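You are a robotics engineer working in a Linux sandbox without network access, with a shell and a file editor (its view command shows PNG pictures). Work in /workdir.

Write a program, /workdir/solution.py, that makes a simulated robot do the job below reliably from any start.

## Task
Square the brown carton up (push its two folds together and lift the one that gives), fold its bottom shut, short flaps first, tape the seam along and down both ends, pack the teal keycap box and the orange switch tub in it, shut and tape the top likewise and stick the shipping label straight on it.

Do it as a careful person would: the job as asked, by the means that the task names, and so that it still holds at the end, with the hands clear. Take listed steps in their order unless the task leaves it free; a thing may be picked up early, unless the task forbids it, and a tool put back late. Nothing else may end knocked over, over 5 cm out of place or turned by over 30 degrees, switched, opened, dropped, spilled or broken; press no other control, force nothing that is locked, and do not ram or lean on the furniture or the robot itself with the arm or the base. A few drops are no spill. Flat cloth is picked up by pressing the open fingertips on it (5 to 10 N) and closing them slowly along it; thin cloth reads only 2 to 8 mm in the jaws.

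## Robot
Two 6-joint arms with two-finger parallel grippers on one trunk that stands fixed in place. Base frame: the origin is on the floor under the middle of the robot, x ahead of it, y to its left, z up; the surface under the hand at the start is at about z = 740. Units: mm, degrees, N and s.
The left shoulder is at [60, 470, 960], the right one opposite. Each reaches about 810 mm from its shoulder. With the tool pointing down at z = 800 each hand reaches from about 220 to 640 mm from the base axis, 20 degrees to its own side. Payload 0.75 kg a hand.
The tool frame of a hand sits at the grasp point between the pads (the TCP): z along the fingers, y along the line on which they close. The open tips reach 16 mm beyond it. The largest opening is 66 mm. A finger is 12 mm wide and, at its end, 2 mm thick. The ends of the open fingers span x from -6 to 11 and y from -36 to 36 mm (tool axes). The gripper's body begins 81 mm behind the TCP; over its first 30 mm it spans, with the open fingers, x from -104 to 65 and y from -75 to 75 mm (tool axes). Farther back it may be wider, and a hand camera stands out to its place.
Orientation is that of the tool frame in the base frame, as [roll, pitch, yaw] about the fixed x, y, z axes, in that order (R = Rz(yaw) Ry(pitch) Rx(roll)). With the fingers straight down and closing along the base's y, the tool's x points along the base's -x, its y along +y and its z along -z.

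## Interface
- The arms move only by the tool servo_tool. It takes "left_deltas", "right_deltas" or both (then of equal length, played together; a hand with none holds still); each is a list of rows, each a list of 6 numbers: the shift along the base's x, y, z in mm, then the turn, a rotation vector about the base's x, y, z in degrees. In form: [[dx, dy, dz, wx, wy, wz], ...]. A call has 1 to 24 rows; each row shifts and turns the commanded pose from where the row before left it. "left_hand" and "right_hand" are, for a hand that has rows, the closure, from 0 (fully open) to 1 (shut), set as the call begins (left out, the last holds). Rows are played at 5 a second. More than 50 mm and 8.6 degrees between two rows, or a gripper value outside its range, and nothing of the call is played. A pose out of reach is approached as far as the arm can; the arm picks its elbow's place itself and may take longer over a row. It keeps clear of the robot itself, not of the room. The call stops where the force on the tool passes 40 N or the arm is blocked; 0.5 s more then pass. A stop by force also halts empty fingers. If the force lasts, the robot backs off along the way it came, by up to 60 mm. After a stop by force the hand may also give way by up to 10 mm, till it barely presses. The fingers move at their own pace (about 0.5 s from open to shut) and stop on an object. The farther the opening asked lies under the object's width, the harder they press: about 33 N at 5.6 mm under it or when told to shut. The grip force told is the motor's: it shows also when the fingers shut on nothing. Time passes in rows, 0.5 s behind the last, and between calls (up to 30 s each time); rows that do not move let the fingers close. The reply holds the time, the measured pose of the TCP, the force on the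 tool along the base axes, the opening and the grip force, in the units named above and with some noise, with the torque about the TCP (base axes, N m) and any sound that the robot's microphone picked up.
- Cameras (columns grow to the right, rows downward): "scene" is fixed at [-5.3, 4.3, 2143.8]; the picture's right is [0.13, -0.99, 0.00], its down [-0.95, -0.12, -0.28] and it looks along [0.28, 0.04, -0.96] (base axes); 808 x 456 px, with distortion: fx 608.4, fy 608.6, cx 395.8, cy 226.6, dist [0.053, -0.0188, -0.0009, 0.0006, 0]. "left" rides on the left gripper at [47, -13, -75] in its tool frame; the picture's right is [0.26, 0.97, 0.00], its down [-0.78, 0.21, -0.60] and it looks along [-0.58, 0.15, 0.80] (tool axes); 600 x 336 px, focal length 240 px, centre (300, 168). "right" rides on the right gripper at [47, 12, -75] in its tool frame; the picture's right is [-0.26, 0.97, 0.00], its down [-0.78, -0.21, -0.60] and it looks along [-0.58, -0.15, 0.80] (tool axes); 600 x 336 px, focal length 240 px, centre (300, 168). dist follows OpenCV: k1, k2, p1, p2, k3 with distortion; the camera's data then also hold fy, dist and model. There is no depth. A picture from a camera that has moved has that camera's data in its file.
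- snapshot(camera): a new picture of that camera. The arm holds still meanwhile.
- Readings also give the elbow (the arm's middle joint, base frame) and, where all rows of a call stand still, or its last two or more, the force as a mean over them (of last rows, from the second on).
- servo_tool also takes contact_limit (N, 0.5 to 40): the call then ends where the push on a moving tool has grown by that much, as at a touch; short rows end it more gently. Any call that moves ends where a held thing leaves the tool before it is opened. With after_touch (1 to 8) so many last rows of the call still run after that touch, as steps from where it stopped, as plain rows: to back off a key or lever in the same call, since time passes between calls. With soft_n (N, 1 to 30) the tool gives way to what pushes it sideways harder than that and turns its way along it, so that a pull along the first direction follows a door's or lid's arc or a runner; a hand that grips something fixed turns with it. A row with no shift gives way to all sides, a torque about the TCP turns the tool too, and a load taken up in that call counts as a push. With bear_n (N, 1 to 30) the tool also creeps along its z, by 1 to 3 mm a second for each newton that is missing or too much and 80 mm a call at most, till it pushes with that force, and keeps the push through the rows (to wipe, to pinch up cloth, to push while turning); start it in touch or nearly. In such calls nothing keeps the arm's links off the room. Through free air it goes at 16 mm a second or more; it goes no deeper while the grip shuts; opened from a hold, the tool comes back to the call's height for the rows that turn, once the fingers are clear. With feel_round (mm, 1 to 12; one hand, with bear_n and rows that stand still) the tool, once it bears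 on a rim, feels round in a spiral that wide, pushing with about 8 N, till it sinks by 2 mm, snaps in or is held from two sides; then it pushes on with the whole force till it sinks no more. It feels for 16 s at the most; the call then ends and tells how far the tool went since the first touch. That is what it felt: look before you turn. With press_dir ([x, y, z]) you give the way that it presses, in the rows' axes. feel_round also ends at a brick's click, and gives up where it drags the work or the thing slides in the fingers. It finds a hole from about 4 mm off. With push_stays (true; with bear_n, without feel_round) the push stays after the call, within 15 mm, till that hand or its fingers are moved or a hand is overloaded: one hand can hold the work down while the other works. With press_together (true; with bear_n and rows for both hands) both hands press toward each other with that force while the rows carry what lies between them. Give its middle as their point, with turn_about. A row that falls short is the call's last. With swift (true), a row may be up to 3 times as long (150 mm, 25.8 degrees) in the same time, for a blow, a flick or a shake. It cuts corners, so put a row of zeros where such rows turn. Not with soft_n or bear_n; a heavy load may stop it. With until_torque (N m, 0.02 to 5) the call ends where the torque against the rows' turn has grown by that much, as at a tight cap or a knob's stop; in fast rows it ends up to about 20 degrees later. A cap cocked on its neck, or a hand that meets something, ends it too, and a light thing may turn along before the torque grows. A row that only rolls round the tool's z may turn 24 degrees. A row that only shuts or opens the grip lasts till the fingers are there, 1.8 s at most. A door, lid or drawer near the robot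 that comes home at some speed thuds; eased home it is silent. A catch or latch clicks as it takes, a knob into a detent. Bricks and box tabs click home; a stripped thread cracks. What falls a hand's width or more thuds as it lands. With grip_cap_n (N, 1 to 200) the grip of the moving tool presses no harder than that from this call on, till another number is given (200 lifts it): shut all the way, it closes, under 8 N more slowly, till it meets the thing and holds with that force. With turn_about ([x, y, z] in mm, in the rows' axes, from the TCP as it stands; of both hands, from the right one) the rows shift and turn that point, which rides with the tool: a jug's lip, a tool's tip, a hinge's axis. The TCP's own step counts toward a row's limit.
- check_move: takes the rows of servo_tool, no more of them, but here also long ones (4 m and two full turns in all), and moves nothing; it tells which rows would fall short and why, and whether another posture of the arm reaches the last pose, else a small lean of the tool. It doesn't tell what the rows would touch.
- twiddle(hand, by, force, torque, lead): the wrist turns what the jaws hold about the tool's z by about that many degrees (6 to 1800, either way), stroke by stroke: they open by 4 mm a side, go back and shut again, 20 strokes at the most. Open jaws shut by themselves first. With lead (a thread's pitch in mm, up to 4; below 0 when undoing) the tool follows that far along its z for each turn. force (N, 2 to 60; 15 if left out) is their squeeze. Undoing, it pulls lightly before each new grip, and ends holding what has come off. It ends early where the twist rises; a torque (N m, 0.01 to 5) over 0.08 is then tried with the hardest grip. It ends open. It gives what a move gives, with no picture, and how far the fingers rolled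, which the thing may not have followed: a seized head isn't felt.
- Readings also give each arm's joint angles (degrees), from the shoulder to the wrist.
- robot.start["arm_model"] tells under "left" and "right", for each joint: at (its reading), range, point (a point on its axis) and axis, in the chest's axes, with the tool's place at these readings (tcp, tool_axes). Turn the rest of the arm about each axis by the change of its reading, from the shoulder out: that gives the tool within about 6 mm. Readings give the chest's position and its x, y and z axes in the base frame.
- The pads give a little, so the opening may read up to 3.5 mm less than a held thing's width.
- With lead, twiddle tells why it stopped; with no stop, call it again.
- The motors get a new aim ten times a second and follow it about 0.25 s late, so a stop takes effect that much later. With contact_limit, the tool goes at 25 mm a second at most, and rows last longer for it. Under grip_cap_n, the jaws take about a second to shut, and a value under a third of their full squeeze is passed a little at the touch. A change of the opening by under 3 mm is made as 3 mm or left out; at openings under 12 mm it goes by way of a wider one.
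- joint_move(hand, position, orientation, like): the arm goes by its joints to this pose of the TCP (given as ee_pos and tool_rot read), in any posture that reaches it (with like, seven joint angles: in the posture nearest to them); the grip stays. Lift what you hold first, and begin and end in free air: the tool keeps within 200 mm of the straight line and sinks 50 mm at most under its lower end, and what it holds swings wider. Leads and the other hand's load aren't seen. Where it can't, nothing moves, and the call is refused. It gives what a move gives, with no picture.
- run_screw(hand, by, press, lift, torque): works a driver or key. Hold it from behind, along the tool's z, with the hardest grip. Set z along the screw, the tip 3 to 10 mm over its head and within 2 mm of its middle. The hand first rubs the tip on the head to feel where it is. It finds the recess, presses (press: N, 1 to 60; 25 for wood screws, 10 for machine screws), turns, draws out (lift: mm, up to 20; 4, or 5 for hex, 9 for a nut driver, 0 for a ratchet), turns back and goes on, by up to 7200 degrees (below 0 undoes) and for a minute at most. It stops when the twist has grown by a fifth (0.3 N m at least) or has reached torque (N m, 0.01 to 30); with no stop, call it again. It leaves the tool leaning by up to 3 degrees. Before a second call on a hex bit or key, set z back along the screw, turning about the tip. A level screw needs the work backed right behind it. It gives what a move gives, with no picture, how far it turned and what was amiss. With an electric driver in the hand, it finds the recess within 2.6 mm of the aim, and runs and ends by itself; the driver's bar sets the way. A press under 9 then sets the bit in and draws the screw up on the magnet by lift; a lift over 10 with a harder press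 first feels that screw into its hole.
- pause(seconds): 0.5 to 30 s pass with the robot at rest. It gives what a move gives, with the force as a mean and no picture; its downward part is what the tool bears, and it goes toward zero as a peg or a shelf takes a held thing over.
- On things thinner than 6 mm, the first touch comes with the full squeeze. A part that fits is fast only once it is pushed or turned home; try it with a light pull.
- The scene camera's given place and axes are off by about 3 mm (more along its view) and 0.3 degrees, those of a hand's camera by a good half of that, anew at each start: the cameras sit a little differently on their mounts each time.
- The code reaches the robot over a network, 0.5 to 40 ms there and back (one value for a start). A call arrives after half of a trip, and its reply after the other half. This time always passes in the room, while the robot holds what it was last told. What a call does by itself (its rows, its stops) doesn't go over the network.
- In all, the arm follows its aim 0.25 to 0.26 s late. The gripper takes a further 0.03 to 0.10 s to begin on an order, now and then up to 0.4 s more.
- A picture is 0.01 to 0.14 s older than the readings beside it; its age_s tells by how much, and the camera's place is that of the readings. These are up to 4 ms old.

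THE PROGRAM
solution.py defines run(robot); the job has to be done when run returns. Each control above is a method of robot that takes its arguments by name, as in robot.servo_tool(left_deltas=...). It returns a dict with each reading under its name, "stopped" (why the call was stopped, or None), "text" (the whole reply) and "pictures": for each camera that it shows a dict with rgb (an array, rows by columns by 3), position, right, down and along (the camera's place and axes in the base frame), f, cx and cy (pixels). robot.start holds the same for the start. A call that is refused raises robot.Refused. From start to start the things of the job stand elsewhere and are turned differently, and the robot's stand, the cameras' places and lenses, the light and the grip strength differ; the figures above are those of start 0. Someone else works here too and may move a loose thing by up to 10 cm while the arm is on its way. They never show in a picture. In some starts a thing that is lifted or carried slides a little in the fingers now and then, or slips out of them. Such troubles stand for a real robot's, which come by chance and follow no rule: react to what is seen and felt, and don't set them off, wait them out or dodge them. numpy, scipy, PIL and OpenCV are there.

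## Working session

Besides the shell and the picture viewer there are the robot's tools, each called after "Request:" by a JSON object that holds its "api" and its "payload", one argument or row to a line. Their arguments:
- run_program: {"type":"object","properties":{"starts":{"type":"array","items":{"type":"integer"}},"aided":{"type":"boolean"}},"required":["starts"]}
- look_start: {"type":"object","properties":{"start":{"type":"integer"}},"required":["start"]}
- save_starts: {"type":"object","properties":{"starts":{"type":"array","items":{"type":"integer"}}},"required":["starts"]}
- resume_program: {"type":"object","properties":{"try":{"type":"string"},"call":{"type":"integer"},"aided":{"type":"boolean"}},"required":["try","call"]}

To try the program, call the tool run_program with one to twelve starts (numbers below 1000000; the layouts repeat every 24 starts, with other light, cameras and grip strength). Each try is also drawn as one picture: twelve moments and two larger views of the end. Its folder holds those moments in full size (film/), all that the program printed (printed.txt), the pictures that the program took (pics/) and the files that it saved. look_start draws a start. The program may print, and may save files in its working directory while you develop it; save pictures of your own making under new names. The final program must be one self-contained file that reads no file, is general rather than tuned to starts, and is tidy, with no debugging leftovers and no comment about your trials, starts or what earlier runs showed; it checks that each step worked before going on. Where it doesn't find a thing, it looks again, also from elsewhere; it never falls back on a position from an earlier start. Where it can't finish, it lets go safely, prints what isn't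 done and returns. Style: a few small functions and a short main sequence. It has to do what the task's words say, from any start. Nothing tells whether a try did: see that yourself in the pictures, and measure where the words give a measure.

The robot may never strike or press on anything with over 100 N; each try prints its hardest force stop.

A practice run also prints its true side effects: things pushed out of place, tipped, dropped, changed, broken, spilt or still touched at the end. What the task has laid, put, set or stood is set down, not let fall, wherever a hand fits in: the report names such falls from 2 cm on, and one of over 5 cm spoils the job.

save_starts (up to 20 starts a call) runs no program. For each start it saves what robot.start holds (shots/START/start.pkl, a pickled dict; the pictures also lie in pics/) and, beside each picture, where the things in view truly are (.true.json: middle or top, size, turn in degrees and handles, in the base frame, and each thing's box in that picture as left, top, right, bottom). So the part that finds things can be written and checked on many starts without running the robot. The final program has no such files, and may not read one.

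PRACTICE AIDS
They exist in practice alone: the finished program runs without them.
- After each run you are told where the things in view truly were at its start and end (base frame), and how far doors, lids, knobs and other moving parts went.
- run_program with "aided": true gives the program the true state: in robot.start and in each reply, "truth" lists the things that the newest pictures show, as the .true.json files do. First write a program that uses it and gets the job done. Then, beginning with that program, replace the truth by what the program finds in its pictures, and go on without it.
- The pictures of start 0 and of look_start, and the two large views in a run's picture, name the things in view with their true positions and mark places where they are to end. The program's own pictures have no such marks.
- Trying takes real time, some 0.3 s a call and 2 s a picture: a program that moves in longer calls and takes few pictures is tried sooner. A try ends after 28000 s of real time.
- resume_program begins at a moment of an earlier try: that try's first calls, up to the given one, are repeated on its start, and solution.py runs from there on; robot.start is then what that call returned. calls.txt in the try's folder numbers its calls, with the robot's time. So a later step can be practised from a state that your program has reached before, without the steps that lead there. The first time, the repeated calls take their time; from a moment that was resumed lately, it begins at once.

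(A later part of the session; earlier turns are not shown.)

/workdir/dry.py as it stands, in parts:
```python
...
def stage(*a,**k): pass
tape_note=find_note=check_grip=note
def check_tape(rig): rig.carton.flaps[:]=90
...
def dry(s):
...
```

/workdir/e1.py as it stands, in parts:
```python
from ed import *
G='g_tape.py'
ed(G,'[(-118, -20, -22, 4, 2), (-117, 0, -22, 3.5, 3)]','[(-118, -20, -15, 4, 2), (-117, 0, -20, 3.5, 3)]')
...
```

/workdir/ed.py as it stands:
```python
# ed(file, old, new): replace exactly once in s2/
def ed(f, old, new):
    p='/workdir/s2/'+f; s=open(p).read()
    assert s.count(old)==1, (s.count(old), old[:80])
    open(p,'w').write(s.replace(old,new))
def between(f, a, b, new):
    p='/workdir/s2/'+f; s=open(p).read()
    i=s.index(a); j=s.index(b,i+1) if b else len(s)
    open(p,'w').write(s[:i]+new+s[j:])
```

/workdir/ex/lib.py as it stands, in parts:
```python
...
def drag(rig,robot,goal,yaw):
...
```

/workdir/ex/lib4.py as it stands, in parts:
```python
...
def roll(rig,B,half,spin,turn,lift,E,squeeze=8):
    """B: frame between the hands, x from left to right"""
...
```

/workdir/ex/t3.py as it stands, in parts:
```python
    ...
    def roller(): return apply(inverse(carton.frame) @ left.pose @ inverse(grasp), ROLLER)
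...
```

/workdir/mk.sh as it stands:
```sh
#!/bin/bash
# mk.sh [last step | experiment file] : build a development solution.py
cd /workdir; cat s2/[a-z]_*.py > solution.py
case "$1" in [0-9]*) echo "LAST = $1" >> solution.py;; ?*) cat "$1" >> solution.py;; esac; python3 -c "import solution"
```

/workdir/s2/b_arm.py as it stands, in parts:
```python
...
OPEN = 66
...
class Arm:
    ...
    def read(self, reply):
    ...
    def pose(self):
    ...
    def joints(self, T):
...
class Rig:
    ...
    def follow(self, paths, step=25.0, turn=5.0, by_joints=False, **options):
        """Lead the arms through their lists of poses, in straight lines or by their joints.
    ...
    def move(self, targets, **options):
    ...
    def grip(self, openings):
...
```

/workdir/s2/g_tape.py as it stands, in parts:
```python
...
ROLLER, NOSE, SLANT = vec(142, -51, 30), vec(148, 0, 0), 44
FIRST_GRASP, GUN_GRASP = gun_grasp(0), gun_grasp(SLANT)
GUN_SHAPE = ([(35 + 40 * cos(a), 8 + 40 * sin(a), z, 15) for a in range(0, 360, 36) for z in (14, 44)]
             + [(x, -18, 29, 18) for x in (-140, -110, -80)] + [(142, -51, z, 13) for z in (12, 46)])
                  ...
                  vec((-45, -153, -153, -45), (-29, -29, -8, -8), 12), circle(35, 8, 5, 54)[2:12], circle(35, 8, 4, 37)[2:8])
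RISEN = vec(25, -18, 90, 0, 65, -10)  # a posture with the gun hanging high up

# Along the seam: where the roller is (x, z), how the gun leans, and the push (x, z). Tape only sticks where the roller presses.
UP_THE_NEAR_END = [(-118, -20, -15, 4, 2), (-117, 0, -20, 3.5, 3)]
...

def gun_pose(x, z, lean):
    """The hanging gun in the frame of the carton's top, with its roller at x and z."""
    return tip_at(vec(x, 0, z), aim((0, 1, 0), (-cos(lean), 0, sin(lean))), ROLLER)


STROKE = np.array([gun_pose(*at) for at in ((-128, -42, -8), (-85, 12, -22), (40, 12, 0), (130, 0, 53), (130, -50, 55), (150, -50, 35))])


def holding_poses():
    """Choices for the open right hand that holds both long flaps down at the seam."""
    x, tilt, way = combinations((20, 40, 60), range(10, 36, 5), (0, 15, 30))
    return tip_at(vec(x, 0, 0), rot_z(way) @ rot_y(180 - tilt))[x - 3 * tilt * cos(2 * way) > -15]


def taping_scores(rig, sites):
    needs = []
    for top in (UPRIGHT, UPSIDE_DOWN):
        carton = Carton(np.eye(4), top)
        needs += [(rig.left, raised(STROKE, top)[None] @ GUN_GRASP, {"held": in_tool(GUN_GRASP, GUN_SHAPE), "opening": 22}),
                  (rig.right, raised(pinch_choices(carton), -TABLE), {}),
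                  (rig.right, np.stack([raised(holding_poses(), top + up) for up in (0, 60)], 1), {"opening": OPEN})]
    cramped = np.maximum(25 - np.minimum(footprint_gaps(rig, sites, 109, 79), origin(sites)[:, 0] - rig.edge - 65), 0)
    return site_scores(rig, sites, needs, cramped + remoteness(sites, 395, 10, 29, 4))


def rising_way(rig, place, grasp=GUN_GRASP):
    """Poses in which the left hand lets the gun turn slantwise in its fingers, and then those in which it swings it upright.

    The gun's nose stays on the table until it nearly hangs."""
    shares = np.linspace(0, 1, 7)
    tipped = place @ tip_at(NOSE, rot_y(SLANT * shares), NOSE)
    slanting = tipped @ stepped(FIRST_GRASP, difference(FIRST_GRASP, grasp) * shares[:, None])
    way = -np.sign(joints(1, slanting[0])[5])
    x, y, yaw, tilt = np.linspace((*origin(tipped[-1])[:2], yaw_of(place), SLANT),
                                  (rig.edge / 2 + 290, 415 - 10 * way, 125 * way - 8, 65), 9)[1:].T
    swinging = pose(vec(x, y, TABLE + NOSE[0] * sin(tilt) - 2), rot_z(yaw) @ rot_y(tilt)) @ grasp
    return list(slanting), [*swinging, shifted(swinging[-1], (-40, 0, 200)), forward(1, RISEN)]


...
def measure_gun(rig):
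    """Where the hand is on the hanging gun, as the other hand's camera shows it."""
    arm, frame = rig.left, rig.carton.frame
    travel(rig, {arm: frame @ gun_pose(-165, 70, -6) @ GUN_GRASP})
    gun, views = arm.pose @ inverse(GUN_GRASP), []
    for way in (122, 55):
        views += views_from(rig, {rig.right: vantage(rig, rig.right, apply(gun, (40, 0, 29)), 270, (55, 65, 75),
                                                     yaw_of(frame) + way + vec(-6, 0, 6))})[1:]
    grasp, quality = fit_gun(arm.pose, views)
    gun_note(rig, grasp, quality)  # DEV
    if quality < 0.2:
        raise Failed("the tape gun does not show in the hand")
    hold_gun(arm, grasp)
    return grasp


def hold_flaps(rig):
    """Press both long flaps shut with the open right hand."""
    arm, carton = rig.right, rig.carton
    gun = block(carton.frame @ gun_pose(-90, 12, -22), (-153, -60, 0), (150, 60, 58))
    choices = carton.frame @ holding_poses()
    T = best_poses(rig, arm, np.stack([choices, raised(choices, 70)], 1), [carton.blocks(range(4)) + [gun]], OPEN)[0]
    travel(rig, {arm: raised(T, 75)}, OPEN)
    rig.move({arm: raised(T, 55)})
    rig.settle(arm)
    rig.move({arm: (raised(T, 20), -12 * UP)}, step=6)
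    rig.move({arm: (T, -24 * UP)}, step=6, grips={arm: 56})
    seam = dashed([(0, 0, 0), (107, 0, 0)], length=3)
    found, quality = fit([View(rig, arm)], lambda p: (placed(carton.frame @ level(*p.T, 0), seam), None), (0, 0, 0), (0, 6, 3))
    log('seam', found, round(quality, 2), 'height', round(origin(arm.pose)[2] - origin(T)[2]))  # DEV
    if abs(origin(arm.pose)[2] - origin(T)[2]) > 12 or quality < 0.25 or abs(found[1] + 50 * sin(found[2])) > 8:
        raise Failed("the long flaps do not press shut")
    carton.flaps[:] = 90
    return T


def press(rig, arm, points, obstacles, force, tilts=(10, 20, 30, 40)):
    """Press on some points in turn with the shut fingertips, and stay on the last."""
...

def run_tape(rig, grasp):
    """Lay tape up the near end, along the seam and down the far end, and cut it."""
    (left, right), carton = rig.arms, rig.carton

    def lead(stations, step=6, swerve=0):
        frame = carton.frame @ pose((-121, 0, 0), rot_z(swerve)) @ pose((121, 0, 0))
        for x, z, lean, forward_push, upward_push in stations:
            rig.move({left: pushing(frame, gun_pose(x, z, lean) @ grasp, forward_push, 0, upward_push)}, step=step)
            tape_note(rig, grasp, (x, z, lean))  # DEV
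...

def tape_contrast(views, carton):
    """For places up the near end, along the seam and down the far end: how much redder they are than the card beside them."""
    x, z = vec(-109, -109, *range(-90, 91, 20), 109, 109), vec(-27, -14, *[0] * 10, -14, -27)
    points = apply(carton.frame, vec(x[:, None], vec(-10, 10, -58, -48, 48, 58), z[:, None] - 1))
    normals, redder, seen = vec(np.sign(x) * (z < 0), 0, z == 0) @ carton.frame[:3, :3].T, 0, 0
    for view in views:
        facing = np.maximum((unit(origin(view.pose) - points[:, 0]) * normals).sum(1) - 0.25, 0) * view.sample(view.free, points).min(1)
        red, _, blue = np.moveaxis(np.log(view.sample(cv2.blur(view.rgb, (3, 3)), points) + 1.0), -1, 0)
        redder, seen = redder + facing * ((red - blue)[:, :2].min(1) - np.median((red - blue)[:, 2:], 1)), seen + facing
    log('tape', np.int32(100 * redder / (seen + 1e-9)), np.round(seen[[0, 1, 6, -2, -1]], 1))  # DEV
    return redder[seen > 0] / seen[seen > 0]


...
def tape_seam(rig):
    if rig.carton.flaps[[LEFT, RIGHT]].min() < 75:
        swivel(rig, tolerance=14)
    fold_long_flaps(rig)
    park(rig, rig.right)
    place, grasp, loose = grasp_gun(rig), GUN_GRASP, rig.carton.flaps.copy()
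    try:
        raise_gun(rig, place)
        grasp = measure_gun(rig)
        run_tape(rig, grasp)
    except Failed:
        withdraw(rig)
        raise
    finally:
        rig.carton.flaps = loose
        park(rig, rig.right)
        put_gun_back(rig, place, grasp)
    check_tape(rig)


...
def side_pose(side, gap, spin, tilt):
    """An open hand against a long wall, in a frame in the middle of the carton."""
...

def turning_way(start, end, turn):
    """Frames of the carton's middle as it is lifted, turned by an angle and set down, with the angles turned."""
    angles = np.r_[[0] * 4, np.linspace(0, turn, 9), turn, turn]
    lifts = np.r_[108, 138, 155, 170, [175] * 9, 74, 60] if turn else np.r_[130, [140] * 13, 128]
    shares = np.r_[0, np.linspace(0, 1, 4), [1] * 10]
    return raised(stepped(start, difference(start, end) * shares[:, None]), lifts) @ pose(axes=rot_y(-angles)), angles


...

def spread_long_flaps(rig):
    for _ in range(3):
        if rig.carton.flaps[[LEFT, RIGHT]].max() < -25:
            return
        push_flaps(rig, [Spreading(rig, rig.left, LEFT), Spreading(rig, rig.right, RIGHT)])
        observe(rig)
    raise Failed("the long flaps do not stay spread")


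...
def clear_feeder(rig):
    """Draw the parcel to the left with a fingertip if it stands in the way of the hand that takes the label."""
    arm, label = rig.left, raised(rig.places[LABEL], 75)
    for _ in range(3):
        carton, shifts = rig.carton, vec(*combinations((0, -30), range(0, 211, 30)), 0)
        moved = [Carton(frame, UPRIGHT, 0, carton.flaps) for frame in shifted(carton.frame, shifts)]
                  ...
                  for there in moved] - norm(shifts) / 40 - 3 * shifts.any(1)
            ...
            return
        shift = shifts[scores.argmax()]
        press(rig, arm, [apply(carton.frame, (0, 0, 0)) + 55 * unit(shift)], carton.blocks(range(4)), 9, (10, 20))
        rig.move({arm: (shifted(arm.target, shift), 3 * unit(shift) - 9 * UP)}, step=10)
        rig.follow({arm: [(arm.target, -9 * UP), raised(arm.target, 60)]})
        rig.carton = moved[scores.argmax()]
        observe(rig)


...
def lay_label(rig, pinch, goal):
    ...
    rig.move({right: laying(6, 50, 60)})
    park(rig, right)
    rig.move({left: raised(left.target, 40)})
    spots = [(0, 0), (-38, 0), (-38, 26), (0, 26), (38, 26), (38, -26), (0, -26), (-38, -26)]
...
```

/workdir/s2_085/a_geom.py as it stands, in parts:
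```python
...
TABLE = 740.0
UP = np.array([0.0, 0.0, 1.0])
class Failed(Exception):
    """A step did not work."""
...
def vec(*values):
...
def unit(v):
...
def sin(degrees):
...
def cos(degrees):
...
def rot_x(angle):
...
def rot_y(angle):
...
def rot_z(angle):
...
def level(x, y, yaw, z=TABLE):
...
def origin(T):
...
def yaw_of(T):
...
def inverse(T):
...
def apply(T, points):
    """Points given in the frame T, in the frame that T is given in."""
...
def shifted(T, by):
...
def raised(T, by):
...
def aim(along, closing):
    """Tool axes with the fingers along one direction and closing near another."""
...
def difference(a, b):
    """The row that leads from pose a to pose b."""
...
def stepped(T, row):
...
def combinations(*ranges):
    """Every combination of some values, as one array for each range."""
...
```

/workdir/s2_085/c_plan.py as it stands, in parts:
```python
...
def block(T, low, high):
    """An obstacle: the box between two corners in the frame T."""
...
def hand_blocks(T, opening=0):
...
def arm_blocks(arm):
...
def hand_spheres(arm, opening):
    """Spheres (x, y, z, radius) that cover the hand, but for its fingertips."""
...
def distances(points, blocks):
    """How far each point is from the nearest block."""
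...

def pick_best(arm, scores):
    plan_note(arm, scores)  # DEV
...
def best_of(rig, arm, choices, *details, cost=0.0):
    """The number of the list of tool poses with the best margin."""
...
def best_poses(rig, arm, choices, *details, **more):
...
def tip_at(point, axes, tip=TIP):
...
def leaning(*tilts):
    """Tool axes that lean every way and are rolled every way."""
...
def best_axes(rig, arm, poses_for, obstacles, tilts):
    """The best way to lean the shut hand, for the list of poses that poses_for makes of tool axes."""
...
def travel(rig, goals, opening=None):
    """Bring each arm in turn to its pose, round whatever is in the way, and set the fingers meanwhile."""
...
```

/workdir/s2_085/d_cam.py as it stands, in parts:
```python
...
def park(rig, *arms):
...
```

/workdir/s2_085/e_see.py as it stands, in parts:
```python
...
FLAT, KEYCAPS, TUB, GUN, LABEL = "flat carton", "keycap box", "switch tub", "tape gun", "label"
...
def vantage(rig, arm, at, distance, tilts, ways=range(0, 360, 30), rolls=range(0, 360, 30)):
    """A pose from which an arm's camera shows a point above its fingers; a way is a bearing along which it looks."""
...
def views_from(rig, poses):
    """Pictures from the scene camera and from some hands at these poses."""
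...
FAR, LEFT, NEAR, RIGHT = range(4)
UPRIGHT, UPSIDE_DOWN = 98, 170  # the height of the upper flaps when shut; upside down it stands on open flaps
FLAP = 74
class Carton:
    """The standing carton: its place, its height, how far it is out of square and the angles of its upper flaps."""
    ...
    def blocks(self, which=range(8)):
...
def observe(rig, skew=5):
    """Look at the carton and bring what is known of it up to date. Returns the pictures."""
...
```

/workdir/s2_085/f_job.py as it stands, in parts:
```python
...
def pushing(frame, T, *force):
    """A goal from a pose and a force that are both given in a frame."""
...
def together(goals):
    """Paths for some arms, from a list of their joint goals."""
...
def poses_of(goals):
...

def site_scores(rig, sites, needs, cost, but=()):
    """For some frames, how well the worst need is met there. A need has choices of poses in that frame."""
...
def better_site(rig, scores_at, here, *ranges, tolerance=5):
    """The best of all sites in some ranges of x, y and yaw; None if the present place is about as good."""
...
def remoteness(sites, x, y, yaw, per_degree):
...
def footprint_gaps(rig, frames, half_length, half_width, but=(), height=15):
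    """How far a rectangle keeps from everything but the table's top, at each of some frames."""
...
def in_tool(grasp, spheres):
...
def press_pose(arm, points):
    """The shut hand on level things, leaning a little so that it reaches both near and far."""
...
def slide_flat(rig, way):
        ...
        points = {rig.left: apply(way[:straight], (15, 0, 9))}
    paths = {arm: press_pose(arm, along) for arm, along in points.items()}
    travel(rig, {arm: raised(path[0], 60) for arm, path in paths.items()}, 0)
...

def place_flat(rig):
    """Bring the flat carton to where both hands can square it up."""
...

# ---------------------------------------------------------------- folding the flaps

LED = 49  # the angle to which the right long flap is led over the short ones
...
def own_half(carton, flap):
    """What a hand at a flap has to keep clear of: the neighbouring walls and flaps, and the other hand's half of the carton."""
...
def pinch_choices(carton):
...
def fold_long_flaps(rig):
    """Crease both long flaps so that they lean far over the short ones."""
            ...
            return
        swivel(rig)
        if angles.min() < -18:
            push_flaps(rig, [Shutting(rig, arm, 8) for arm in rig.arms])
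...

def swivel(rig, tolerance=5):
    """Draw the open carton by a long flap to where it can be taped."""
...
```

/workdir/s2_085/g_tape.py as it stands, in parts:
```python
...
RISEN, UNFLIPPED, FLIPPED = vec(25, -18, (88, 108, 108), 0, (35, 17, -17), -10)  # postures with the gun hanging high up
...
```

```bash
cd /workdir; cat > /tmp/e.py <<'EOF'
from ed import *
# shared dragging
between('f_job.py', "    paths = {arm: press_pose(arm, along) for arm, along in points.items()}", "def place_flat", '''    drag(rig, {arm: press_pose(arm, along) for arm, along in points.items()})
    rig.places[FLAT] = way[len(points[rig.left]) - 1]


''')
ed('f_job.py', '''def site_scores(rig, sites''', '''def drag(rig, paths):
    """Press on something with the shut fingertips and lead them along their paths."""
    travel(rig, {arm: raised(path[0], 70) for arm, path in paths.items()}, 0)
    rig.move({arm: raised(path[0], 14) for arm, path in paths.items()}, step=12)
    rig.move({arm: (path[0], -8 * UP) for arm, path in paths.items()}, step=7)
    rig.follow({arm: [(b, 3 * unit(origin(b) - origin(a) + 1e-6) - 8 * UP) for a, b in zip(path, path[1:])]
                for arm, path in paths.items()}, step=14, batch=12)
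    rig.follow({arm: [(path[-1], -8 * UP), raised(path[-1], 15), raised(path[-1], 70)] for arm, path in paths.items()}, step=15)


def site_scores(rig, sites''')
between('f_job.py', 'def swivel(rig', '\0END', '') if False else None
s=open('/workdir/s2/f_job.py').read(); i=s.index('def swivel(rig')
s=s[:i]+'''def folding_scores(rig, sites):
    needs = [(rig.right, raised(pinch_choices(Carton(np.eye(4), rig.carton.top)), -TABLE), {})]
    return site_scores(rig, sites, needs, crampedness(rig, sites) + remoteness(sites, 385, 30, 18, 4))


def bring_to_folding(rig):
    bring(rig, swivel, folding_scores, range(2, 35, 4))
'''
s=s.replace("        swivel(rig)\n        if angles.min() < -18","        bring_to_folding(rig)\n        if angles.min() < -18")
s=s.replace('''# ---------------------------------------------------------------- folding the flaps
''','''# ---------------------------------------------------------------- moving the standing carton

def crampedness(rig, sites, half_length=109):
    return np.maximum(25 - np.minimum(footprint_gaps(rig, sites, half_length, 79), origin(sites)[:, 0] - rig.edge - 65), 0)


def swivel(rig, way):
    """Draw the open carton along a way by a long flap."""
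    arm, carton = rig.left, rig.carton
    which = RIGHT if carton.flaps[LEFT] > 25 else LEFT
    flap = inverse(carton.frame) @ carton.flap(which, carton.flaps[which])
    pinches = [flap @ pose((0, 0, FLAP - 35), rot_x(tilt) @ aim(-UP, (spin, 0, 0))) for spin in (1, -1) for tilt in (-20, 0, 20)]
    choices = [[way[0] @ pinch @ pose((0, 0, -70)), *(way @ pinch), way[-1] @ pinch @ pose((0, 0, -70))] for pinch in pinches]
    above, *path, away = best_poses(rig, arm, choices, (), 40)
    travel(rig, {arm: above}, 40)
    rig.move({arm: path[0]}, step=15)
    rig.grip({arm: 0})
    rig.follow({arm: path[1:]}, step=12)
    rig.grip({arm: 30})
    rig.move({arm: away})


def slide_shut(rig, way):
    """Slide the carton along a way with a fingertip on each long flap."""
    paths = {}
    for arm in rig.arms:
        points = apply(way, (70 * arm.side, 42 * arm.side, 0))
        others = [[block(T @ pose(axes=rot_z(31)), (-400 * arm.side, -300, 0), (5 * arm.side, 300, 400))] for T in way[[0, -1]]]
        axes = best_axes(rig, arm, lambda axes: [tip_at(points[i] + up * UP, axes) for up in (0, 70) for i in (0, -1)], others * 2, (12, 20, 28))
        paths[arm] = tip_at(points, axes)
    drag(rig, paths)


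def bring(rig, move, scores_at, yaws):
    """Move the carton until it stands about as well as it can."""
    for attempt in range(5):
        carton = rig.carton
        site = better_site(rig, scores_at, raised(carton.frame, -carton.top), np.arange(max(rig.edge + 100, 320), 440, 12),
                           range(-40, 150, 15), yaws, tolerance=5 + 2 * attempt)
        if site is None:
            return
        move(rig, stepped(carton.frame, difference(carton.frame, raised(site, carton.top)) * np.linspace(0, 1, 6)[:, None]))
        rig.carton = Carton(site, carton.top, carton.skew, carton.flaps)
        observe(rig, skew=abs(carton.skew) + 5)
    raise Failed("the carton does not go where it is needed")


# ---------------------------------------------------------------- folding the flaps
''')
open('/workdir/s2/f_job.py','w').write(s)
ed('h_main.py','    swivel(rig)\n','    bring_to_folding(rig)\n')

ed('g_tape.py', 'RISEN = vec(25, -18, 90, 0, 65, -10)', 'RISEN = vec(25, -18, 90, 0, 62, -10)')
between('g_tape.py', '# Along the seam', 'def gun_pose', '''NEAR_END, FAR_END = (-121, -4), (121, 56)  # where the roller is on each end wall, and how the gun leans there

# Between the end walls: where the roller is (x, z), how the gun leans, and how hard it presses down.
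ONTO_THE_TOP = [(-126, 2, -4, 0), (-126, 26, -4, 0), (-98, 26, -4, 0), (-96, 10, -4, 9)]
ALONG_THE_TOP = [(-75, 9, 0, 12), (-25, 10, 9, 17), (40, 10, 10, 17), (85, 10, 11, 17)]
OFF_THE_TOP = [(100, 10, 22, 13), (112, 12, 42, 3), (126, 4, 56, 0), (126, -12, 56, 0)]


''')
ed('g_tape.py', '''((-128, -42, -8), (-85, 12, -22), (40, 12, 0), (130, 0, 53), (130, -50, 55), (150, -50, 35))''', '''((-135, -50, -12), (-98, 28, -4), (40, 12, 8), (130, 0, 66), (130, -50, 66), (150, -50, 35))''')
between('g_tape.py', 'def taping_scores', 'def rising_way', '''def taping_scores(rig, sites):
    top = rig.carton.top
    needs = [(rig.left, raised(STROKE, top)[None] @ GUN_GRASP, {"held": in_tool(GUN_GRASP, GUN_SHAPE), "opening": 22}),
             (rig.right, np.stack([raised(holding_poses(), top + up) for up in (0, 60)], 1), {"opening": OPEN})]
    return site_scores(rig, sites, needs, crampedness(rig, sites) + remoteness(sites, 395, 40, 47, 6))


''')
ed('g_tape.py', '''    for way in (122, 55):
        views += views_from(rig, {rig.right: vantage(rig, rig.right, apply(gun, (40, 0, 29)), 270, (55, 65, 75),
                                                     yaw_of(frame) + way + vec(-6, 0, 6))})[1:]
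''', '''    for ways in (range(140, 161, 5), range(80, 101, 5)):
        views += views_from(rig, {rig.right: vantage(rig, rig.right, apply(gun, (40, 0, 29)), 270, (55, 65, 75), ways)})[1:]
''')
ed('g_tape.py', 'gun_pose(-90, 12, -22), (-153', 'gun_pose(-90, 12, -4), (-153')
between('g_tape.py', 'def run_tape', 'def tape_contrast', '''class Roller:
    """Leads the roller of the gun in the left hand over the carton. Tape only sticks where it presses with some 5 N."""

    def __init__(self, rig, grasp):
        self.rig, self.grasp, self.pried = rig, grasp, 0

    def lead(self, x, z, lean, down=0, onward=0, step=6):
        """Go to a place and push down and along the seam. Returns where the roller has come to."""
        rig, arm, frame = self.rig, self.rig.left, self.rig.carton.frame
        grasp = pose(origin(self.grasp), rot_z(self.pried) @ self.grasp[:3, :3])
        rig.heard = ""
        rig.move({arm: pushing(frame, gun_pose(x, z, lean) @ grasp, onward, 0, -down)}, step=step)
        tape_note(rig, grasp, (x, z, lean, down, onward, round(self.pried), rig.heard))  # DEV
        return apply(inverse(frame) @ arm.pose @ inverse(grasp), ROLLER)

    def press_wall(self, x, lean, z, push):
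        """Push on an end wall. That pries the gun askew in the fingers, which the hand makes up for. Returns what was heard."""
        beyond = self.lead(x, z, lean, onward=-np.sign(x) * push)[0] - x
        self.pried = np.clip(self.pried - np.degrees(beyond / (180 * cos(lean) + 34 * sin(lean))), -18, 18)
        return self.rig.heard

    def catch(self, end, heights):
        """Rub on an end wall, harder and harder, until tape is heard to come off the roll. Returns a push that will do."""
        for push in (4, 5.5, 6, 7, 8, 9):
            if any("rip" in self.press_wall(*end, z, push) for z in heights):
                return max(push + 0.7, 6.2)
        raise Failed("the tape does not catch on the carton")

    def leave_wall(self):
        self.pried = 0


def tape_near_end(roller):
    roller.lead(-140, 20, -4, step=15)
    if roller.lead(-130, -50, -4, step=15)[2] > -32:
        raise Failed("the tape gun does not get down beside the carton")
    push = roller.catch(NEAR_END, (-54, -54, -40))
    for z in (-28, -14, -2):
        roller.press_wall(*NEAR_END, z, push)
    roller.leave_wall()
    if [roller.lead(*station) for station in ONTO_THE_TOP][-1][2] < 2:
        raise Failed("the tape gun does not get onto the carton")


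def tape_far_end(roller):
    for station in OFF_THE_TOP:
        roller.lead(*station)
    push = roller.catch(FAR_END, (-14, -14, -28))
    for z in (-40, -52):
        roller.press_wall(*FAR_END, z, push)
    any("snap" in roller.press_wall(FAR_END[0], lean, -52, 4) for lean in (48, 42, 36, 30, 24))
    roller.leave_wall()
    roller.lead(150, -50, 35, step=10)
    roller.lead(160, 90, 10, step=10)


def run_tape(rig, grasp):
    """Lay tape up the near end, along the seam and down the far end, and cut it."""
    (left, right), carton, roller = rig.arms, rig.carton, Roller(rig, grasp)
    held = hold_flaps(rig)
    tape_near_end(roller)
    rig.move({right: raised(held, 60)}, step=12)
    rig.move({right: shifted(held, 60 * UP - 170 * carton.frame[:3, 1])})
    for station in ALONG_THE_TOP:
        if abs(roller.lead(*station, onward=1, step=10)[2] - 11) > 11:
            raise Failed("the tape gun runs off the seam")
    press(rig, right, [apply(carton.frame, (-50, -45, 0))], carton.blocks(range(4)) + arm_blocks(left), 20, (20, 30, 40, 45))
    stage(rig, 'pinned', grasp=grasp)  # DEV
    tape_far_end(roller)
    rig.move({right: raised(right.pose, 60)})


''')
ed('g_tape.py', '''    if rig.carton.flaps[[LEFT, RIGHT]].min() < 75:
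        swivel(rig, tolerance=14)
    fold_long_flaps(rig)
    park(rig, rig.right)
''', '''    fold_long_flaps(rig)
    bring(rig, slide_shut, taping_scores, range(36, 61, 4))
    park(rig, rig.right)
''')
ed('g_tape.py', '''        grasp = measure_gun(rig)
''', '''        grasp = measure_gun(rig)
        stage(rig, 'measured', grasp=grasp, place=place)  # DEV
''')
between('g_tape.py', 'def turning_way', 'def spread_long_flaps', '''TURNS = np.r_[[0] * 4, np.linspace(0, 180, 9), 180, 180]
TURNING_WAY = pose(vec(0, 0, np.r_[108, 138, 155, 170, [175] * 9, 74, 60]), rot_y(-TURNS))  # frames of the carton's middle


def turning_choices(side):
    spin, tilt = combinations(range(0, 360, 15), (-12, 12))
    stations = [(0, 40, 120), (0, 40, 0), *((i, 0, 0) for i in range(0, len(TURNS), 2)), (-1, 40, 0), (-1, 40, 120)]
    return np.stack([raised(TURNING_WAY[i], up) @ side_pose(side, gap, spin, tilt * cos(TURNS[i])) for i, gap, up in stations], 1), spin, tilt


def turning_scores(rig, sites):
    needs = [(arm, turning_choices(arm.side)[0], {"opening": OPEN}) for arm in rig.arms]
    return site_scores(rig, sites, needs, crampedness(rig, sites, 120) + remoteness(sites, 385, 30, 8, 3))


def turn_over(rig):
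    """Take the upside-down carton between both hands by its long walls and turn it end over end."""
    if rig.carton.top == UPRIGHT:
        return
    bring(rig, slide_shut, turning_scores, range(-10, 21, 5))
    site, holds = raised(rig.carton.frame, -UPSIDE_DOWN), {}
    for arm in rig.arms:
        choices, spins, tilts = turning_choices(arm.side)
        best = best_of(rig, arm, site @ choices, (), OPEN)
        holds[arm] = spins[best], tilts[best]

    def both(i, gap=0, push=0, up=0):
        return {arm: pushing(site, raised(TURNING_WAY[i], up) @ side_pose(arm.side, gap, spin, tilt * cos(TURNS[i])), 0, -arm.side * push, 0)
                for arm, (spin, tilt) in holds.items()}

    travel(rig, poses_of(both(0, 40, up=120)), OPEN)
    rig.follow(together([both(0, 35), both(0, 8)]))
    rig.follow(together([both(0), both(0, push=11)]), step=5)
    rig.follow(together([both(i, push=11) for i in range(1, len(TURNS) - 1)]), step=15, turn=6, batch=12)
    rig.follow(together([both(-1, push=11), both(-1, 6, up=2)]), step=5)
    rig.follow(together([both(-1, 40, up=2), both(-1, 40, up=120)]), step=15)
    rig.carton = Carton(site, UPRIGHT)
    observe(rig)


''')
between('g_tape.py', "        press(rig, arm, [apply(carton.frame, (0, 0, 0)) + 55", "        rig.carton = moved[", '''        points = np.linspace(0, shift, 4) + origin(carton.frame) + 55 * unit(shift)
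        drag(rig, {arm: press_pose(arm, points)})
''')
EOF
python3 /tmp/e.py; sed -i 's/tape_note=find_note/tape_note=find_note/' dry.py; cat > dr.sh <<'EOF'
#!/bin/bash
# dr.sh : dry runs of all stored layouts, short
cd /workdir; (python3 dry.py 0 1 2 3 4 5 > /tmp/d1.txt 2>&1 &  python3 dry.py 6 8 13 17 21 > /tmp/d2.txt 2>&1; wait)
cat /tmp/d1.txt /tmp/d2.txt | grep -v "^ *slide clear\|^ *inside\|^ *label\|^ *seam\|site squar" | awk '!/site/ || ($2 $3 $4 $5 != p) {print} /site/{p=$2 $3 $4 $5}' | sed -E 's/_scores:[0-9]+//; s/ margins//; s/ here.*//; s/\. +/ /g; s/\.\]/]/; s/^ +//; s/site //' | cut -c1-200 | tr '\n' ';' | sed 's/;start/\nstart/g'
EOF
chmod +x dr.sh; ./dr.sh
```

```text
start 0 edge 198.0;folding [380 35] 18 [16] score 0;taping [392 35] 48 [11, 19] score 0;route measure_gun:1813 l 4 -83;route measure_gun:1813 l 4 -83;TROUBLE tape_seam the left arm finds no clear way #165 [('tape_seam', 1957), ('measure_gun', 1813)];calls 165 cpu 6 wedge_open/l/tape gun:3
start 1 edge 194.0;folding [380 35] 18 [16] score 0;taping [368 35] 48 [8, 20] score -1;route measure_gun:1813 l 4 -83;route measure_gun:1813 l 4 -83;TROUBLE tape_seam the left arm finds no clear way #163 [('tape_seam', 1957), ('measure_gun', 1813)];calls 163 cpu 5 
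start 2 edge 294.0;plan stand_up:1413 l -2;folding [394 35] 18 [16] score 0;taping [394 35] 48 [18, 19] score 0;route measure_gun:1813 l 4 -83;route measure_gun:1813 l 4 -83;TROUBLE tape_seam the left arm finds no clear way #173 [('tape_seam', 1957), ('measure_gun', 1813)];calls 173 cpu 5 
start 3 edge 250.0;folding [386 35] 18 [16] score 0;taping [398 35] 48 [18, 19] score 0;route measure_gun:1813 l 4 -83;route measure_gun:1813 l 4 -83;TROUBLE tape_seam the left arm finds no clear way #165 [('tape_seam', 1957), ('measure_gun', 1813)];calls 165 cpu 6 
start 4 edge 306.0;folding [406 35] 18 [16] score -1;taping [406 35] 48 [18, 19] score -1;route measure_gun:1813 l 4 -83;route measure_gun:1813 l 4 -83;TROUBLE tape_seam the left arm finds no clear way #176 [('tape_seam', 1957), ('measure_gun', 1813)];calls 176 cpu 5 
start 5 edge 198.0;folding [356 35] 18 [16] score -1;taping [368 35] 48 [18, 20] score -1;route measure_gun:1813 l 4 -83;route measure_gun:1813 l 4 -83;TROUBLE tape_seam the left arm finds no clear way #175 [('tape_seam', 1957), ('measure_gun', 1813)];calls 175 cpu 6 
start 6 edge 198.0;folding [368 35] 18 [16] score -1;taping [368 35] 48 [18, 20] score -1;route measure_gun:1813 l 4 -83;route measure_gun:1813 l 4 -83;TROUBLE tape_seam the left arm finds no clear way #177 [('tape_seam', 1957), ('measure_gun', 1813)];calls 177 cpu 6 drag/r/furn1:3
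start 8 edge 250.0;plan stand_up:1413 l 1;folding [386 35] 18 [16] score 0;taping [398 35] 48 [18, 19] score 0;route measure_gun:1813 l 4 -83;route measure_gun:1813 l 4 -83;TROUBLE tape_seam the left arm finds no clear way #189 [('tape_seam', 1957), ('measure_gun', 1813)];calls 189 cpu 8 
start 13 edge 194.0;plan stand_up:1413 l -4;folding [380 50] 18 [16] score -1;taping [368 65] 44 [18, 19] score -2;turning [332 80] -10 [14, 5] score -4;plan slide_shut:1461 l -17;folding [380 50] 18 [16] score -1;plan tuck_short_flaps:1665 l -41;TROUBLE fold_flaps the left hand cannot get to where it is needed #276 [('fold_flaps', 2154), ('tuck_short_flaps', 1665)];calls 276 cpu 28 set_down/l/flat carton:-11 carry/r/flat carton:2 wedge_open/l/furn1:2 stand_up/l/furn0:1 stand_up/l/tape gun:0 tape_near_end/l/arm:-1
start 17 edge 250.0;folding [386 35] 18 [16] score 0;taping [398 35] 48 [18, 19] score 0;route measure_gun:1813 l 4 -83;route measure_gun:1813 l 4 -83;TROUBLE tape_seam the left arm finds no clear way #176 [('tape_seam', 1957), ('measure_gun', 1813)];calls 176 cpu 6 
start 21 edge 198.0;plan carry:1170 l 3;folding [380 35] 18 [16] score 0;taping [392 35] 48 [8, 19] score 0;route measure_gun:1813 l 4 -83;route measure_gun:1813 l 4 -83;TROUBLE tape_seam the left arm finds no clear way #171 [('tape_seam', 1957), ('measure_gun', 1813)];calls 171 cpu 5 set_down/l/flat carton:-11 carry/r/flat carton:2 wedge_open/l/tape gun:-1;
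```

```bash
cd /workdir; cat > h_.py <<'EOF'
from g_ import *
np.set_printoptions(precision=0,suppress=True,linewidth=200)
for top in (UPRIGHT,UPSIDE_DOWN):
  for site in ((392,35,48),(368,65,44)):
    F=raised(level(*site),top); print(top,site)
    for at in ((-165,70,-6),(-140,70,-4),(-140,20,-4),(-130,-50,-4),(-121,-50,-14),(-98,26,-4),(-75,9,0),(-25,10,9),(40,10,10),(85,10,11),(112,12,42),(126,4,56),(121,-52,66),(121,-52,24),(150,-50,35),(160,90,10)):
        print('  ',at,joints(1,F@gun_pose(*at)@GUN_GRASP))
    break
print(RISEN)
EOF
python3 h_.py
```

```text
98 (392, 35, 48)
   (-165, 70, -6) [ 82.  38.  39. -33.  70.  39.]
   (-140, 70, -4) [ 78.  31.  52. -31.  63.  40.]
   (-140, 20, -4) [ 78.  30.  62. -35.  55.  47.]
   (-130, -50, -4) [ 78.  31.  74. -41.  44.  56.]
   (-121, -50, -14) [ 82.  38.  65. -46.  54.  54.]
   (-98, 26, -4) [ 74.  24.  70. -33.  51.  44.]
   (-75, 9, 0) [ 70.  20.  80. -30.  42.  43.]
   (-25, 10, 9) [57. 13. 90. -9. 31. 25.]
   (40, 10, 10) [47. 10. 93.  6. 30.  6.]
   (85, 10, 11) [40. 10. 94. 17. 31. -8.]
   (112, 12, 42) [ 15.  22.  87.  65.  54. -42.]
   (126, 4, 56) [  8.  33.  81.  75.  66. -44.]
   (121, -52, 66) [  5.  47.  79.  83.  71. -50.]
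   (121, -52, 24) [ 25.  18.  98.  57.  35. -47.]
   (150, -50, 35) [ 15.  26.  90.  65.  49. -52.]
   (160, 90, 10) [ 31.  10.  78.  20.  49. -15.]
170 (392, 35, 48)
   (-165, 70, -6) [ 82.  46.  11. -31.  87.  28.]
   (-140, 70, -4) [ 78.  44.  11. -28.  86.  27.]
   (-140, 20, -4) [ 78.  32.  45. -30.  68.  37.]
   (-130, -50, -4) [ 78.  28.  64. -34.  54.  46.]
   (-121, -50, -14) [ 82.  36.  55. -41.  63.  44.]
   (-98, 26, -4) [ 74.  25.  55. -29.  63.  35.]
   (-75, 9, 0) [ 70.  19.  67. -24.  54.  35.]
   (-25, 10, 9) [57. 11. 78. -7. 44. 22.]
   (40, 10, 10) [47.  9. 82.  4. 43.  8.]
   (85, 10, 11) [40.  8. 82. 13. 44. -3.]
   (112, 12, 42) [ 15.  19.  78.  58.  60. -29.]
   (126, 4, 56) [  8.  29.  75.  70.  69. -32.]
   (121, -52, 66) [  5.  39.  77.  80.  73. -41.]
   (121, -52, 24) [ 25.  14.  90.  45.  43. -31.]
   (150, -50, 35) [ 15.  21.  83.  57.  54. -38.]
   (160, 90, 10) [31. 13. 61. 17. 63. -9.]
[ 25. -18.  90.   0.  62. -10.]
```

```bash
cd /workdir; cat > /tmp/e.py <<'EOF'
from ed import *
ed('g_tape.py', 'frame @ gun_pose(-165, 70, -6) @ GUN_GRASP', 'frame @ gun_pose(-145, 25, -4) @ GUN_GRASP')
ed('g_tape.py', '((-135, -50, -12), (-98, 28, -4),', '((-145, 25, -4), (-125, -50, -14),')
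ed('g_tape.py', '''    gun = block(carton.frame @ gun_pose(-90, 12, -4), (-153, -60, 0), (150, 60, 58))
''', '''    gun = carton.frame @ gun_pose(-90, 12, -4)
''')
ed('g_tape.py', '''    T = best_poses(rig, arm, np.stack([choices, raised(choices, 70)], 1), [carton.blocks(range(4)) + [gun]], OPEN)[0]
''', '''    obstacles = carton.blocks(range(4)) + [block(gun, (-153, -60, 0), (150, 60, 58))] + hand_blocks(gun @ GUN_GRASP, 22)
    T = best_poses(rig, arm, np.stack([choices, raised(choices, 70)], 1), [obstacles] * 2, OPEN)[0]
''')
EOF
python3 /tmp/e.py; ./dr.sh
```

```text
start 0 edge 198.0;folding [380 35] 18 [16] score 0;taping [392 35] 48 [11, 19] score 0;plan hold_flaps:1831 r -2;turning [380 35] 10 [14, 7] score 0;folding [380 35] 18 [16] score 0;plan tuck_short_flaps:1665 l -63;TROUBLE fold_flaps the left hand cannot get to where it is needed #257 [('fold_flaps', 2155), ('tuck_short_flaps', 1665)];calls 257 cpu 30 wedge_open/l/tape gun:3 tape_near_end/l/arm:-8 press_wall/l/arm:-2
start 1 edge 194.0;taping [368 35] 48 [8, 20] score -1;plan hold_flaps:1831 r 0;turning [380 35] 10 [14, 7] score 0;folding [380 35] 18 [16] score 0;plan tuck_short_flaps:1665 l -63;TROUBLE fold_flaps the left hand cannot get to where it is needed #256 [('fold_flaps', 2155), ('tuck_short_flaps', 1665)];calls 256 cpu 27 tape_near_end/l/arm:-1 press_wall/l/arm:-3
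start 2 edge 294.0;plan stand_up:1413 l -2;folding [394 35] 18 [16] score 0;taping [394 35] 48 [18, 19] score 0;plan hold_flaps:1831 r -2;turning [394 35] 10 [14, 15] score 0;folding [394 35] 18 [16] score 0;plan tuck_short_flaps:1665 l -66;TROUBLE fold_flaps the left hand cannot get to where it is needed #265 [('fold_flaps', 2155), ('tuck_short_flaps', 1665)];calls 265 cpu 15 tape_near_end/l/arm:-9 press_wall/l/arm:-1
start 3 edge 250.0;folding [386 35] 18 [16] score 0;taping [398 35] 48 [18, 19] score 0;plan hold_flaps:1831 r -2;turning [386 35] 10 [14, 15] score 0;folding [386 35] 18 [16] score 0;plan tuck_short_flaps:1665 l -64;TROUBLE fold_flaps the left hand cannot get to where it is needed #256 [('fold_flaps', 2155), ('tuck_short_flaps', 1665)];calls 256 cpu 23 tape_near_end/l/arm:-11 press_wall/l/arm:-2
start 4 edge 306.0;folding [406 35] 18 [16] score -1;taping [406 35] 48 [18, 19] score -1;plan hold_flaps:1831 r -3;[ 33 60.8  11.2  24.1  82.3 -42.7];TROUBLE tape_seam the right arm does not reach [571 -41 985] #194 [('rows_needed', 256), ('leg', 249)];calls 194 cpu 4 tape_near_end/l/arm:-15 press_wall/l/arm:-6 withdraw/l/arm:-14 withdraw/r/arm:-7
start 5 edge 198.0;folding [356 35] 18 [16] score -1;taping [368 35] 48 [18, 20] score -1;plan hold_flaps:1831 r 0;turning [356 20] 5 [14, 14] score -1;folding [356 35] 18 [16] score -1;plan tuck_short_flaps:1665 l -72;TROUBLE fold_flaps the left hand cannot get to where it is needed #270 [('fold_flaps', 2155), ('tuck_short_flaps', 1665)];calls 270 cpu 30 tape_near_end/l/arm:-1 press_wall/l/arm:-3
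start 6 edge 198.0;folding [368 35] 18 [16] score -1;taping [368 35] 48 [18, 20] score -1;plan hold_flaps:1831 r 0;turning [368 35] 5 [14, 14] score -1;folding [368 35] 18 [16] score -1;plan tuck_short_flaps:1665 l -77;TROUBLE fold_flaps the left hand cannot get to where it is needed #272 [('fold_flaps', 2155), ('tuck_short_flaps', 1665)];calls 272 cpu 30 drag/r/furn1:3 tape_near_end/l/arm:-1 press_wall/l/arm:-3
start 8 edge 250.0;plan stand_up:1413 l 1;folding [386 35] 18 [16] score 0;taping [398 35] 48 [18, 19] score 0;plan hold_flaps:1831 r -2;turning [386 35] 10 [14, 15] score 0;folding [386 35] 18 [16] score 0;plan tuck_short_flaps:1665 l -64;TROUBLE fold_flaps the left hand cannot get to where it is needed #282 [('fold_flaps', 2155), ('tuck_short_flaps', 1665)];calls 282 cpu 24 tape_near_end/l/arm:-11 press_wall/l/arm:-2
start 13 edge 194.0;plan stand_up:1413 l -4;folding [380 50] 18 [16] score -1;taping [368 65] 44 [18, 19] score -2;turning [332 80] -10 [14, 5] score -4;plan slide_shut:1461 l -17;folding [380 50] 18 [16] score -1;plan tuck_short_flaps:1665 l -41;TROUBLE fold_flaps the left hand cannot get to where it is needed #276 [('fold_flaps', 2155), ('tuck_short_flaps', 1665)];calls 276 cpu 23 set_down/l/flat carton:-11 carry/r/flat carton:2 wedge_open/l/furn1:2 stand_up/l/furn0:1 stand_up/l/tape gun:0 tape_near_end/l/arm:-1
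start 17 edge 250.0;folding [386 35] 18 [16] score 0;taping [398 35] 48 [18, 19] score 0;plan hold_flaps:1831 r -2;turning [386 35] 10 [14, 6] score 0;folding [386 35] 18 [16] score 0;plan carry:1170 r -11;plan tuck_short_flaps:1665 l -64;TROUBLE fold_flaps the left hand cannot get to where it is needed #269 [('fold_flaps', 2155), ('tuck_short_flaps', 1665)];calls 269 cpu 23 tape_near_end/l/arm:-11 press_wall/l/arm:-2 hover_over_carton/r/room:1
start 21 edge 198.0;plan carry:1170 l 3;folding [380 35] 18 [16] score 0;taping [392 35] 48 [8, 19] score 0;plan hold_flaps:1831 r -2;turning [368 50] 0 [12, 3] score -1;folding [380 35] 18 [16] score 0;plan tuck_short_flaps:1665 l -38;taping [380 35] 48 [0, 20] score -1;plan hold_flaps:1831 r -1;feeder [-30 90 0] 3 -10;feeder [0 0 0] 8 8;calls 441 cpu 30 set_down/l/flat carton:-11 carry/r/flat carton:2 wedge_open/l/tape gun:-1 tape_near_end/l/arm:-8 press_wall/l/arm:-6;
```

```bash
cd /workdir; cat > /tmp/e.py <<'EOF'
from ed import *
ed('c_plan.py', '''def pick_best(arm, scores):''', '''def clear_of(arm, choices, obstacles, opening=0):
    """Those lists of tool poses in which the hand itself keeps clear of some obstacles."""
    spheres = hand_spheres(arm, opening)
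    return choices[(distances(apply(choices, spheres[:, :3]), obstacles) - spheres[:, 3]).min((-1, -2)) > 8]


def pick_best(arm, scores):''')
between('f_job.py', 'def folding_scores', 'def bring_to_folding', '''def folding_scores(rig, sites):
    carton = Carton(np.eye(4), rig.carton.top, 0, (0, -40, 0, -40))
    needs = [(rig.right, raised(pinch_choices(carton), -TABLE), {})]
    if carton.top == UPRIGHT:
        tucks = np.stack([tip_at(apply(carton.frame, at), leaning(10, 20, 28)[::7]) for at in ((140, 0, 100), (55, 0, -22))], 1)
        needs += [(rig.left, raised(clear_of(rig.left, tucks, own_half(carton, FAR)), -TABLE), {})]
    return site_scores(rig, sites, needs, crampedness(rig, sites) + remoteness(sites, 385, 45, 24, 4))


''')
ed('f_job.py', 'folding_scores, range(2, 35, 4))', 'folding_scores, range(12, 37, 4))')
between('g_tape.py', 'def holding_poses', 'def rising_way', '''def holding_choices(arm):
    """Ways for the open right hand to come down on both long flaps at the seam, clear of the gun at the near end."""
    x, tilt, way = combinations((20, 40, 60, 80), range(5, 36, 6), (0, 15, 30, 42))
    poses, gun = tip_at(vec(x, 0, 0), rot_z(way) @ rot_y(180 - tilt)), gun_pose(-85, 15, -4)
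    obstacles = [block(gun, (-153, -60, 0), (150, 60, 58))] + hand_blocks(gun @ GUN_GRASP, 22)
    return clear_of(arm, np.stack([poses, raised(poses, 65)], 1), obstacles, OPEN)


def taping_scores(rig, sites):
    top = rig.carton.top
    needs = [(rig.left, raised(STROKE, top)[None] @ GUN_GRASP, {"held": in_tool(GUN_GRASP, GUN_SHAPE), "opening": 22}),
             (rig.right, raised(holding_choices(rig.right), top), {"opening": OPEN})]
    return site_scores(rig, sites, needs, crampedness(rig, sites) + remoteness(sites, 395, 30, 46, 6))


''')
between('g_tape.py', "    gun = carton.frame @ gun_pose(-90, 12, -4)\n", "    travel(rig, {arm: raised(T, 75)}, OPEN)", '''    T = best_poses(rig, arm, carton.frame @ holding_choices(arm), [arm_blocks(rig.left)] * 2, OPEN)[0]
''')
ed('g_tape.py', 'travel(rig, {arm: raised(T, 75)}, OPEN)', 'travel(rig, {arm: raised(T, 65)}, OPEN)')
ed('g_tape.py', '''    rig.move({right: shifted(held, 60 * UP - 170 * carton.frame[:3, 1])})
''', '''    rig.move({right: shifted(held, (-60, -170, 60))})
''')
ed('g_tape.py', 'range(36, 61, 4)', 'range(32, 57, 4)')
EOF
python3 /tmp/e.py; ./dr.sh
```

```text
start 0 edge 198.0;folding [380 50] 24 [16] score 0;taping [392 35] 48 [11, 19] score -1;turning [380 35] 10 [14, 7] score 0;folding [380 50] 24 [15, 18] score 0;plan tuck_short_flaps:1671 l -24;taping [380 35] 48 [4, 20] score -1;feeder [0 0 0] 8 8;calls 426 cpu 33 wedge_open/l/tape gun:3 tape_near_end/l/arm:3 run_tape/l/arm:-5
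start 1 edge 194.0;folding [380 50] 24 [16] score 0;taping [368 35] 48 [8, 19] score -1;turning [380 35] 10 [14, 7] score 0;folding [380 50] 24 [15, 18] score 0;plan tuck_short_flaps:1671 l -24;taping [356 35] 48 [0, 20] score -2;feeder [0 0 0] 8 8;calls 427 cpu 35 run_tape/l/arm:-7 run_tape/r/arm:-3
start 2 edge 294.0;plan stand_up:1419 l -2;folding [394 50] 24 [16] score 0;taping [394 35] 44 [18, 19] score -1;turning [394 35] 10 [14, 15] score 0;folding [394 50] 24 [16, 18] score 0;plan tuck_short_flaps:1671 l -22;taping [394 35] 44 [17, 20] score -1;feeder [0 0 0] 8 8;calls 438 cpu 18 tape_near_end/l/arm:3 run_tape/r/arm:-1 run_tape/l/arm:2
start 3 edge 250.0;folding [386 50] 24 [16] score 0;taping [398 35] 44 [18, 19] score -1;turning [386 35] 10 [14, 15] score 0;folding [386 50] 24 [15, 18] score 0;plan tuck_short_flaps:1671 l -23;taping [398 35] 44 [17, 20] score -1;feeder [0 0 0] -999 -999;plan take_label:2096 r -999;TROUBLE stick_label the right hand cannot get to where it is needed #382 [('stick_label', 2146), ('take_label', 2096)];calls 382 cpu 27 tape_near_end/l/arm:1 run_tape/r/arm:-1 run_tape/l/arm:2
start 4 edge 306.0;folding [406 50] 24 [16] score -1;taping [406 35] 44 [18, 19] score -1;turning [406 35] 10 [14, 15] score -1;folding [406 50] 24 [16, 14] score -1;plan tuck_short_flaps:1671 l -21;taping [406 35] 44 [17, 19] score -1;calls 397 cpu 15 
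start 5 edge 198.0;folding [356 50] 24 [16] score -1;taping [368 35] 48 [18, 19] score -1;turning [356 20] 5 [14, 14] score -1;folding [356 50] 24 [15, 19] score -1;plan tuck_short_flaps:1671 l -7;taping [368 35] 48 [12, 20] score -1;feeder [0 0 0] -999 -999;plan take_label:2096 r -999;TROUBLE stick_label the right hand cannot get to where it is needed #401 [('stick_label', 2146), ('take_label', 2096)];calls 401 cpu 35 run_tape/l/arm:-3 run_tape/r/arm:-3
start 6 edge 198.0;folding [356 50] 24 [16] score -1;taping [368 35] 48 [18, 19] score -1;turning [368 35] 5 [14, 14] score -1;folding [356 50] 24 [15, 19] score -1;plan tuck_short_flaps:1671 l -7;taping [368 35] 48 [12, 20] score -1;feeder [0 0 0] -999 -999;plan take_label:2096 r -999;TROUBLE stick_label the right hand cannot get to where it is needed #403 [('stick_label', 2146), ('take_label', 2096)];calls 403 cpu 35 drag/r/furn1:3 run_tape/l/arm:-3 run_tape/r/arm:-3
start 8 edge 250.0;plan stand_up:1419 l 1;folding [386 50] 24 [16] score 0;taping [398 35] 44 [18, 19] score -1;turning [386 35] 10 [14, 15] score 0;folding [386 50] 24 [15, 18] score 0;plan tuck_short_flaps:1671 l -23;taping [398 35] 44 [17, 20] score -1;calls 409 cpu 27 tape_near_end/l/arm:1 run_tape/r/arm:-1 run_tape/l/arm:2
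start 13 edge 194.0;plan stand_up:1419 l -4;folding [380 50] 24 [16] score 0;taping [356 50] 44 [18, 19] score -2;turning [332 80] -10 [14, 5] score -4;plan slide_shut:1467 l -17;folding [380 50] 24 [15, 18] score 0;plan tuck_short_flaps:1671 l -24;taping [368 65] 44 [5, 19] score -2;feeder [0 0 0] 8 8;calls 440 cpu 33 set_down/l/flat carton:-11 carry/r/flat carton:2 wedge_open/l/furn1:2 stand_up/l/furn0:1 stand_up/l/tape gun:0 run_tape/r/arm:-6 run_tape/l/arm:-7
start 17 edge 250.0;folding [386 50] 24 [16] score 0;taping [398 35] 44 [18, 19] score -1;turning [386 35] 10 [14, 6] score 0;folding [386 50] 24 [15, 18] score 0;plan carry:1176 r -7;plan tuck_short_flaps:1671 l -23;taping [398 35] 44 [10, 20] score -1;feeder [0 0 0] -2 -2;plan take_label:2096 r -2;calls 444 cpu 29 tape_near_end/l/arm:1 run_tape/r/arm:-1 run_tape/l/arm:2
start 21 edge 198.0;plan carry:1176 l 3;folding [380 50] 24 [16] score 0;taping [392 35] 48 [8, 19] score -1;turning [368 50] 0 [12, 3] score -1;folding [380 50] 24 [15, 18] score 0;plan tuck_short_flaps:1671 l -24;taping [380 35] 48 [0, 20] score -1;feeder [-30 90 0] 3 -10;feeder [0 0 0] 8 8;calls 442 cpu 36 set_down/l/flat carton:-11 carry/r/flat carton:2 wedge_open/l/tape gun:-1 tape_near_end/l/arm:3 run_tape/l/arm:-5;
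```

```bash
cd /workdir; cat > /tmp/e.py <<'EOF'
from ed import *
ed('g_tape.py', '''    rig.move({right: shifted(held, (-60, -170, 60))})
''', '''    park(rig, right)
''')
EOF
python3 /tmp/e.py; ./mk.sh 6; echo "TRIES = 1" >> solution.py
```

```text
(no output)
```

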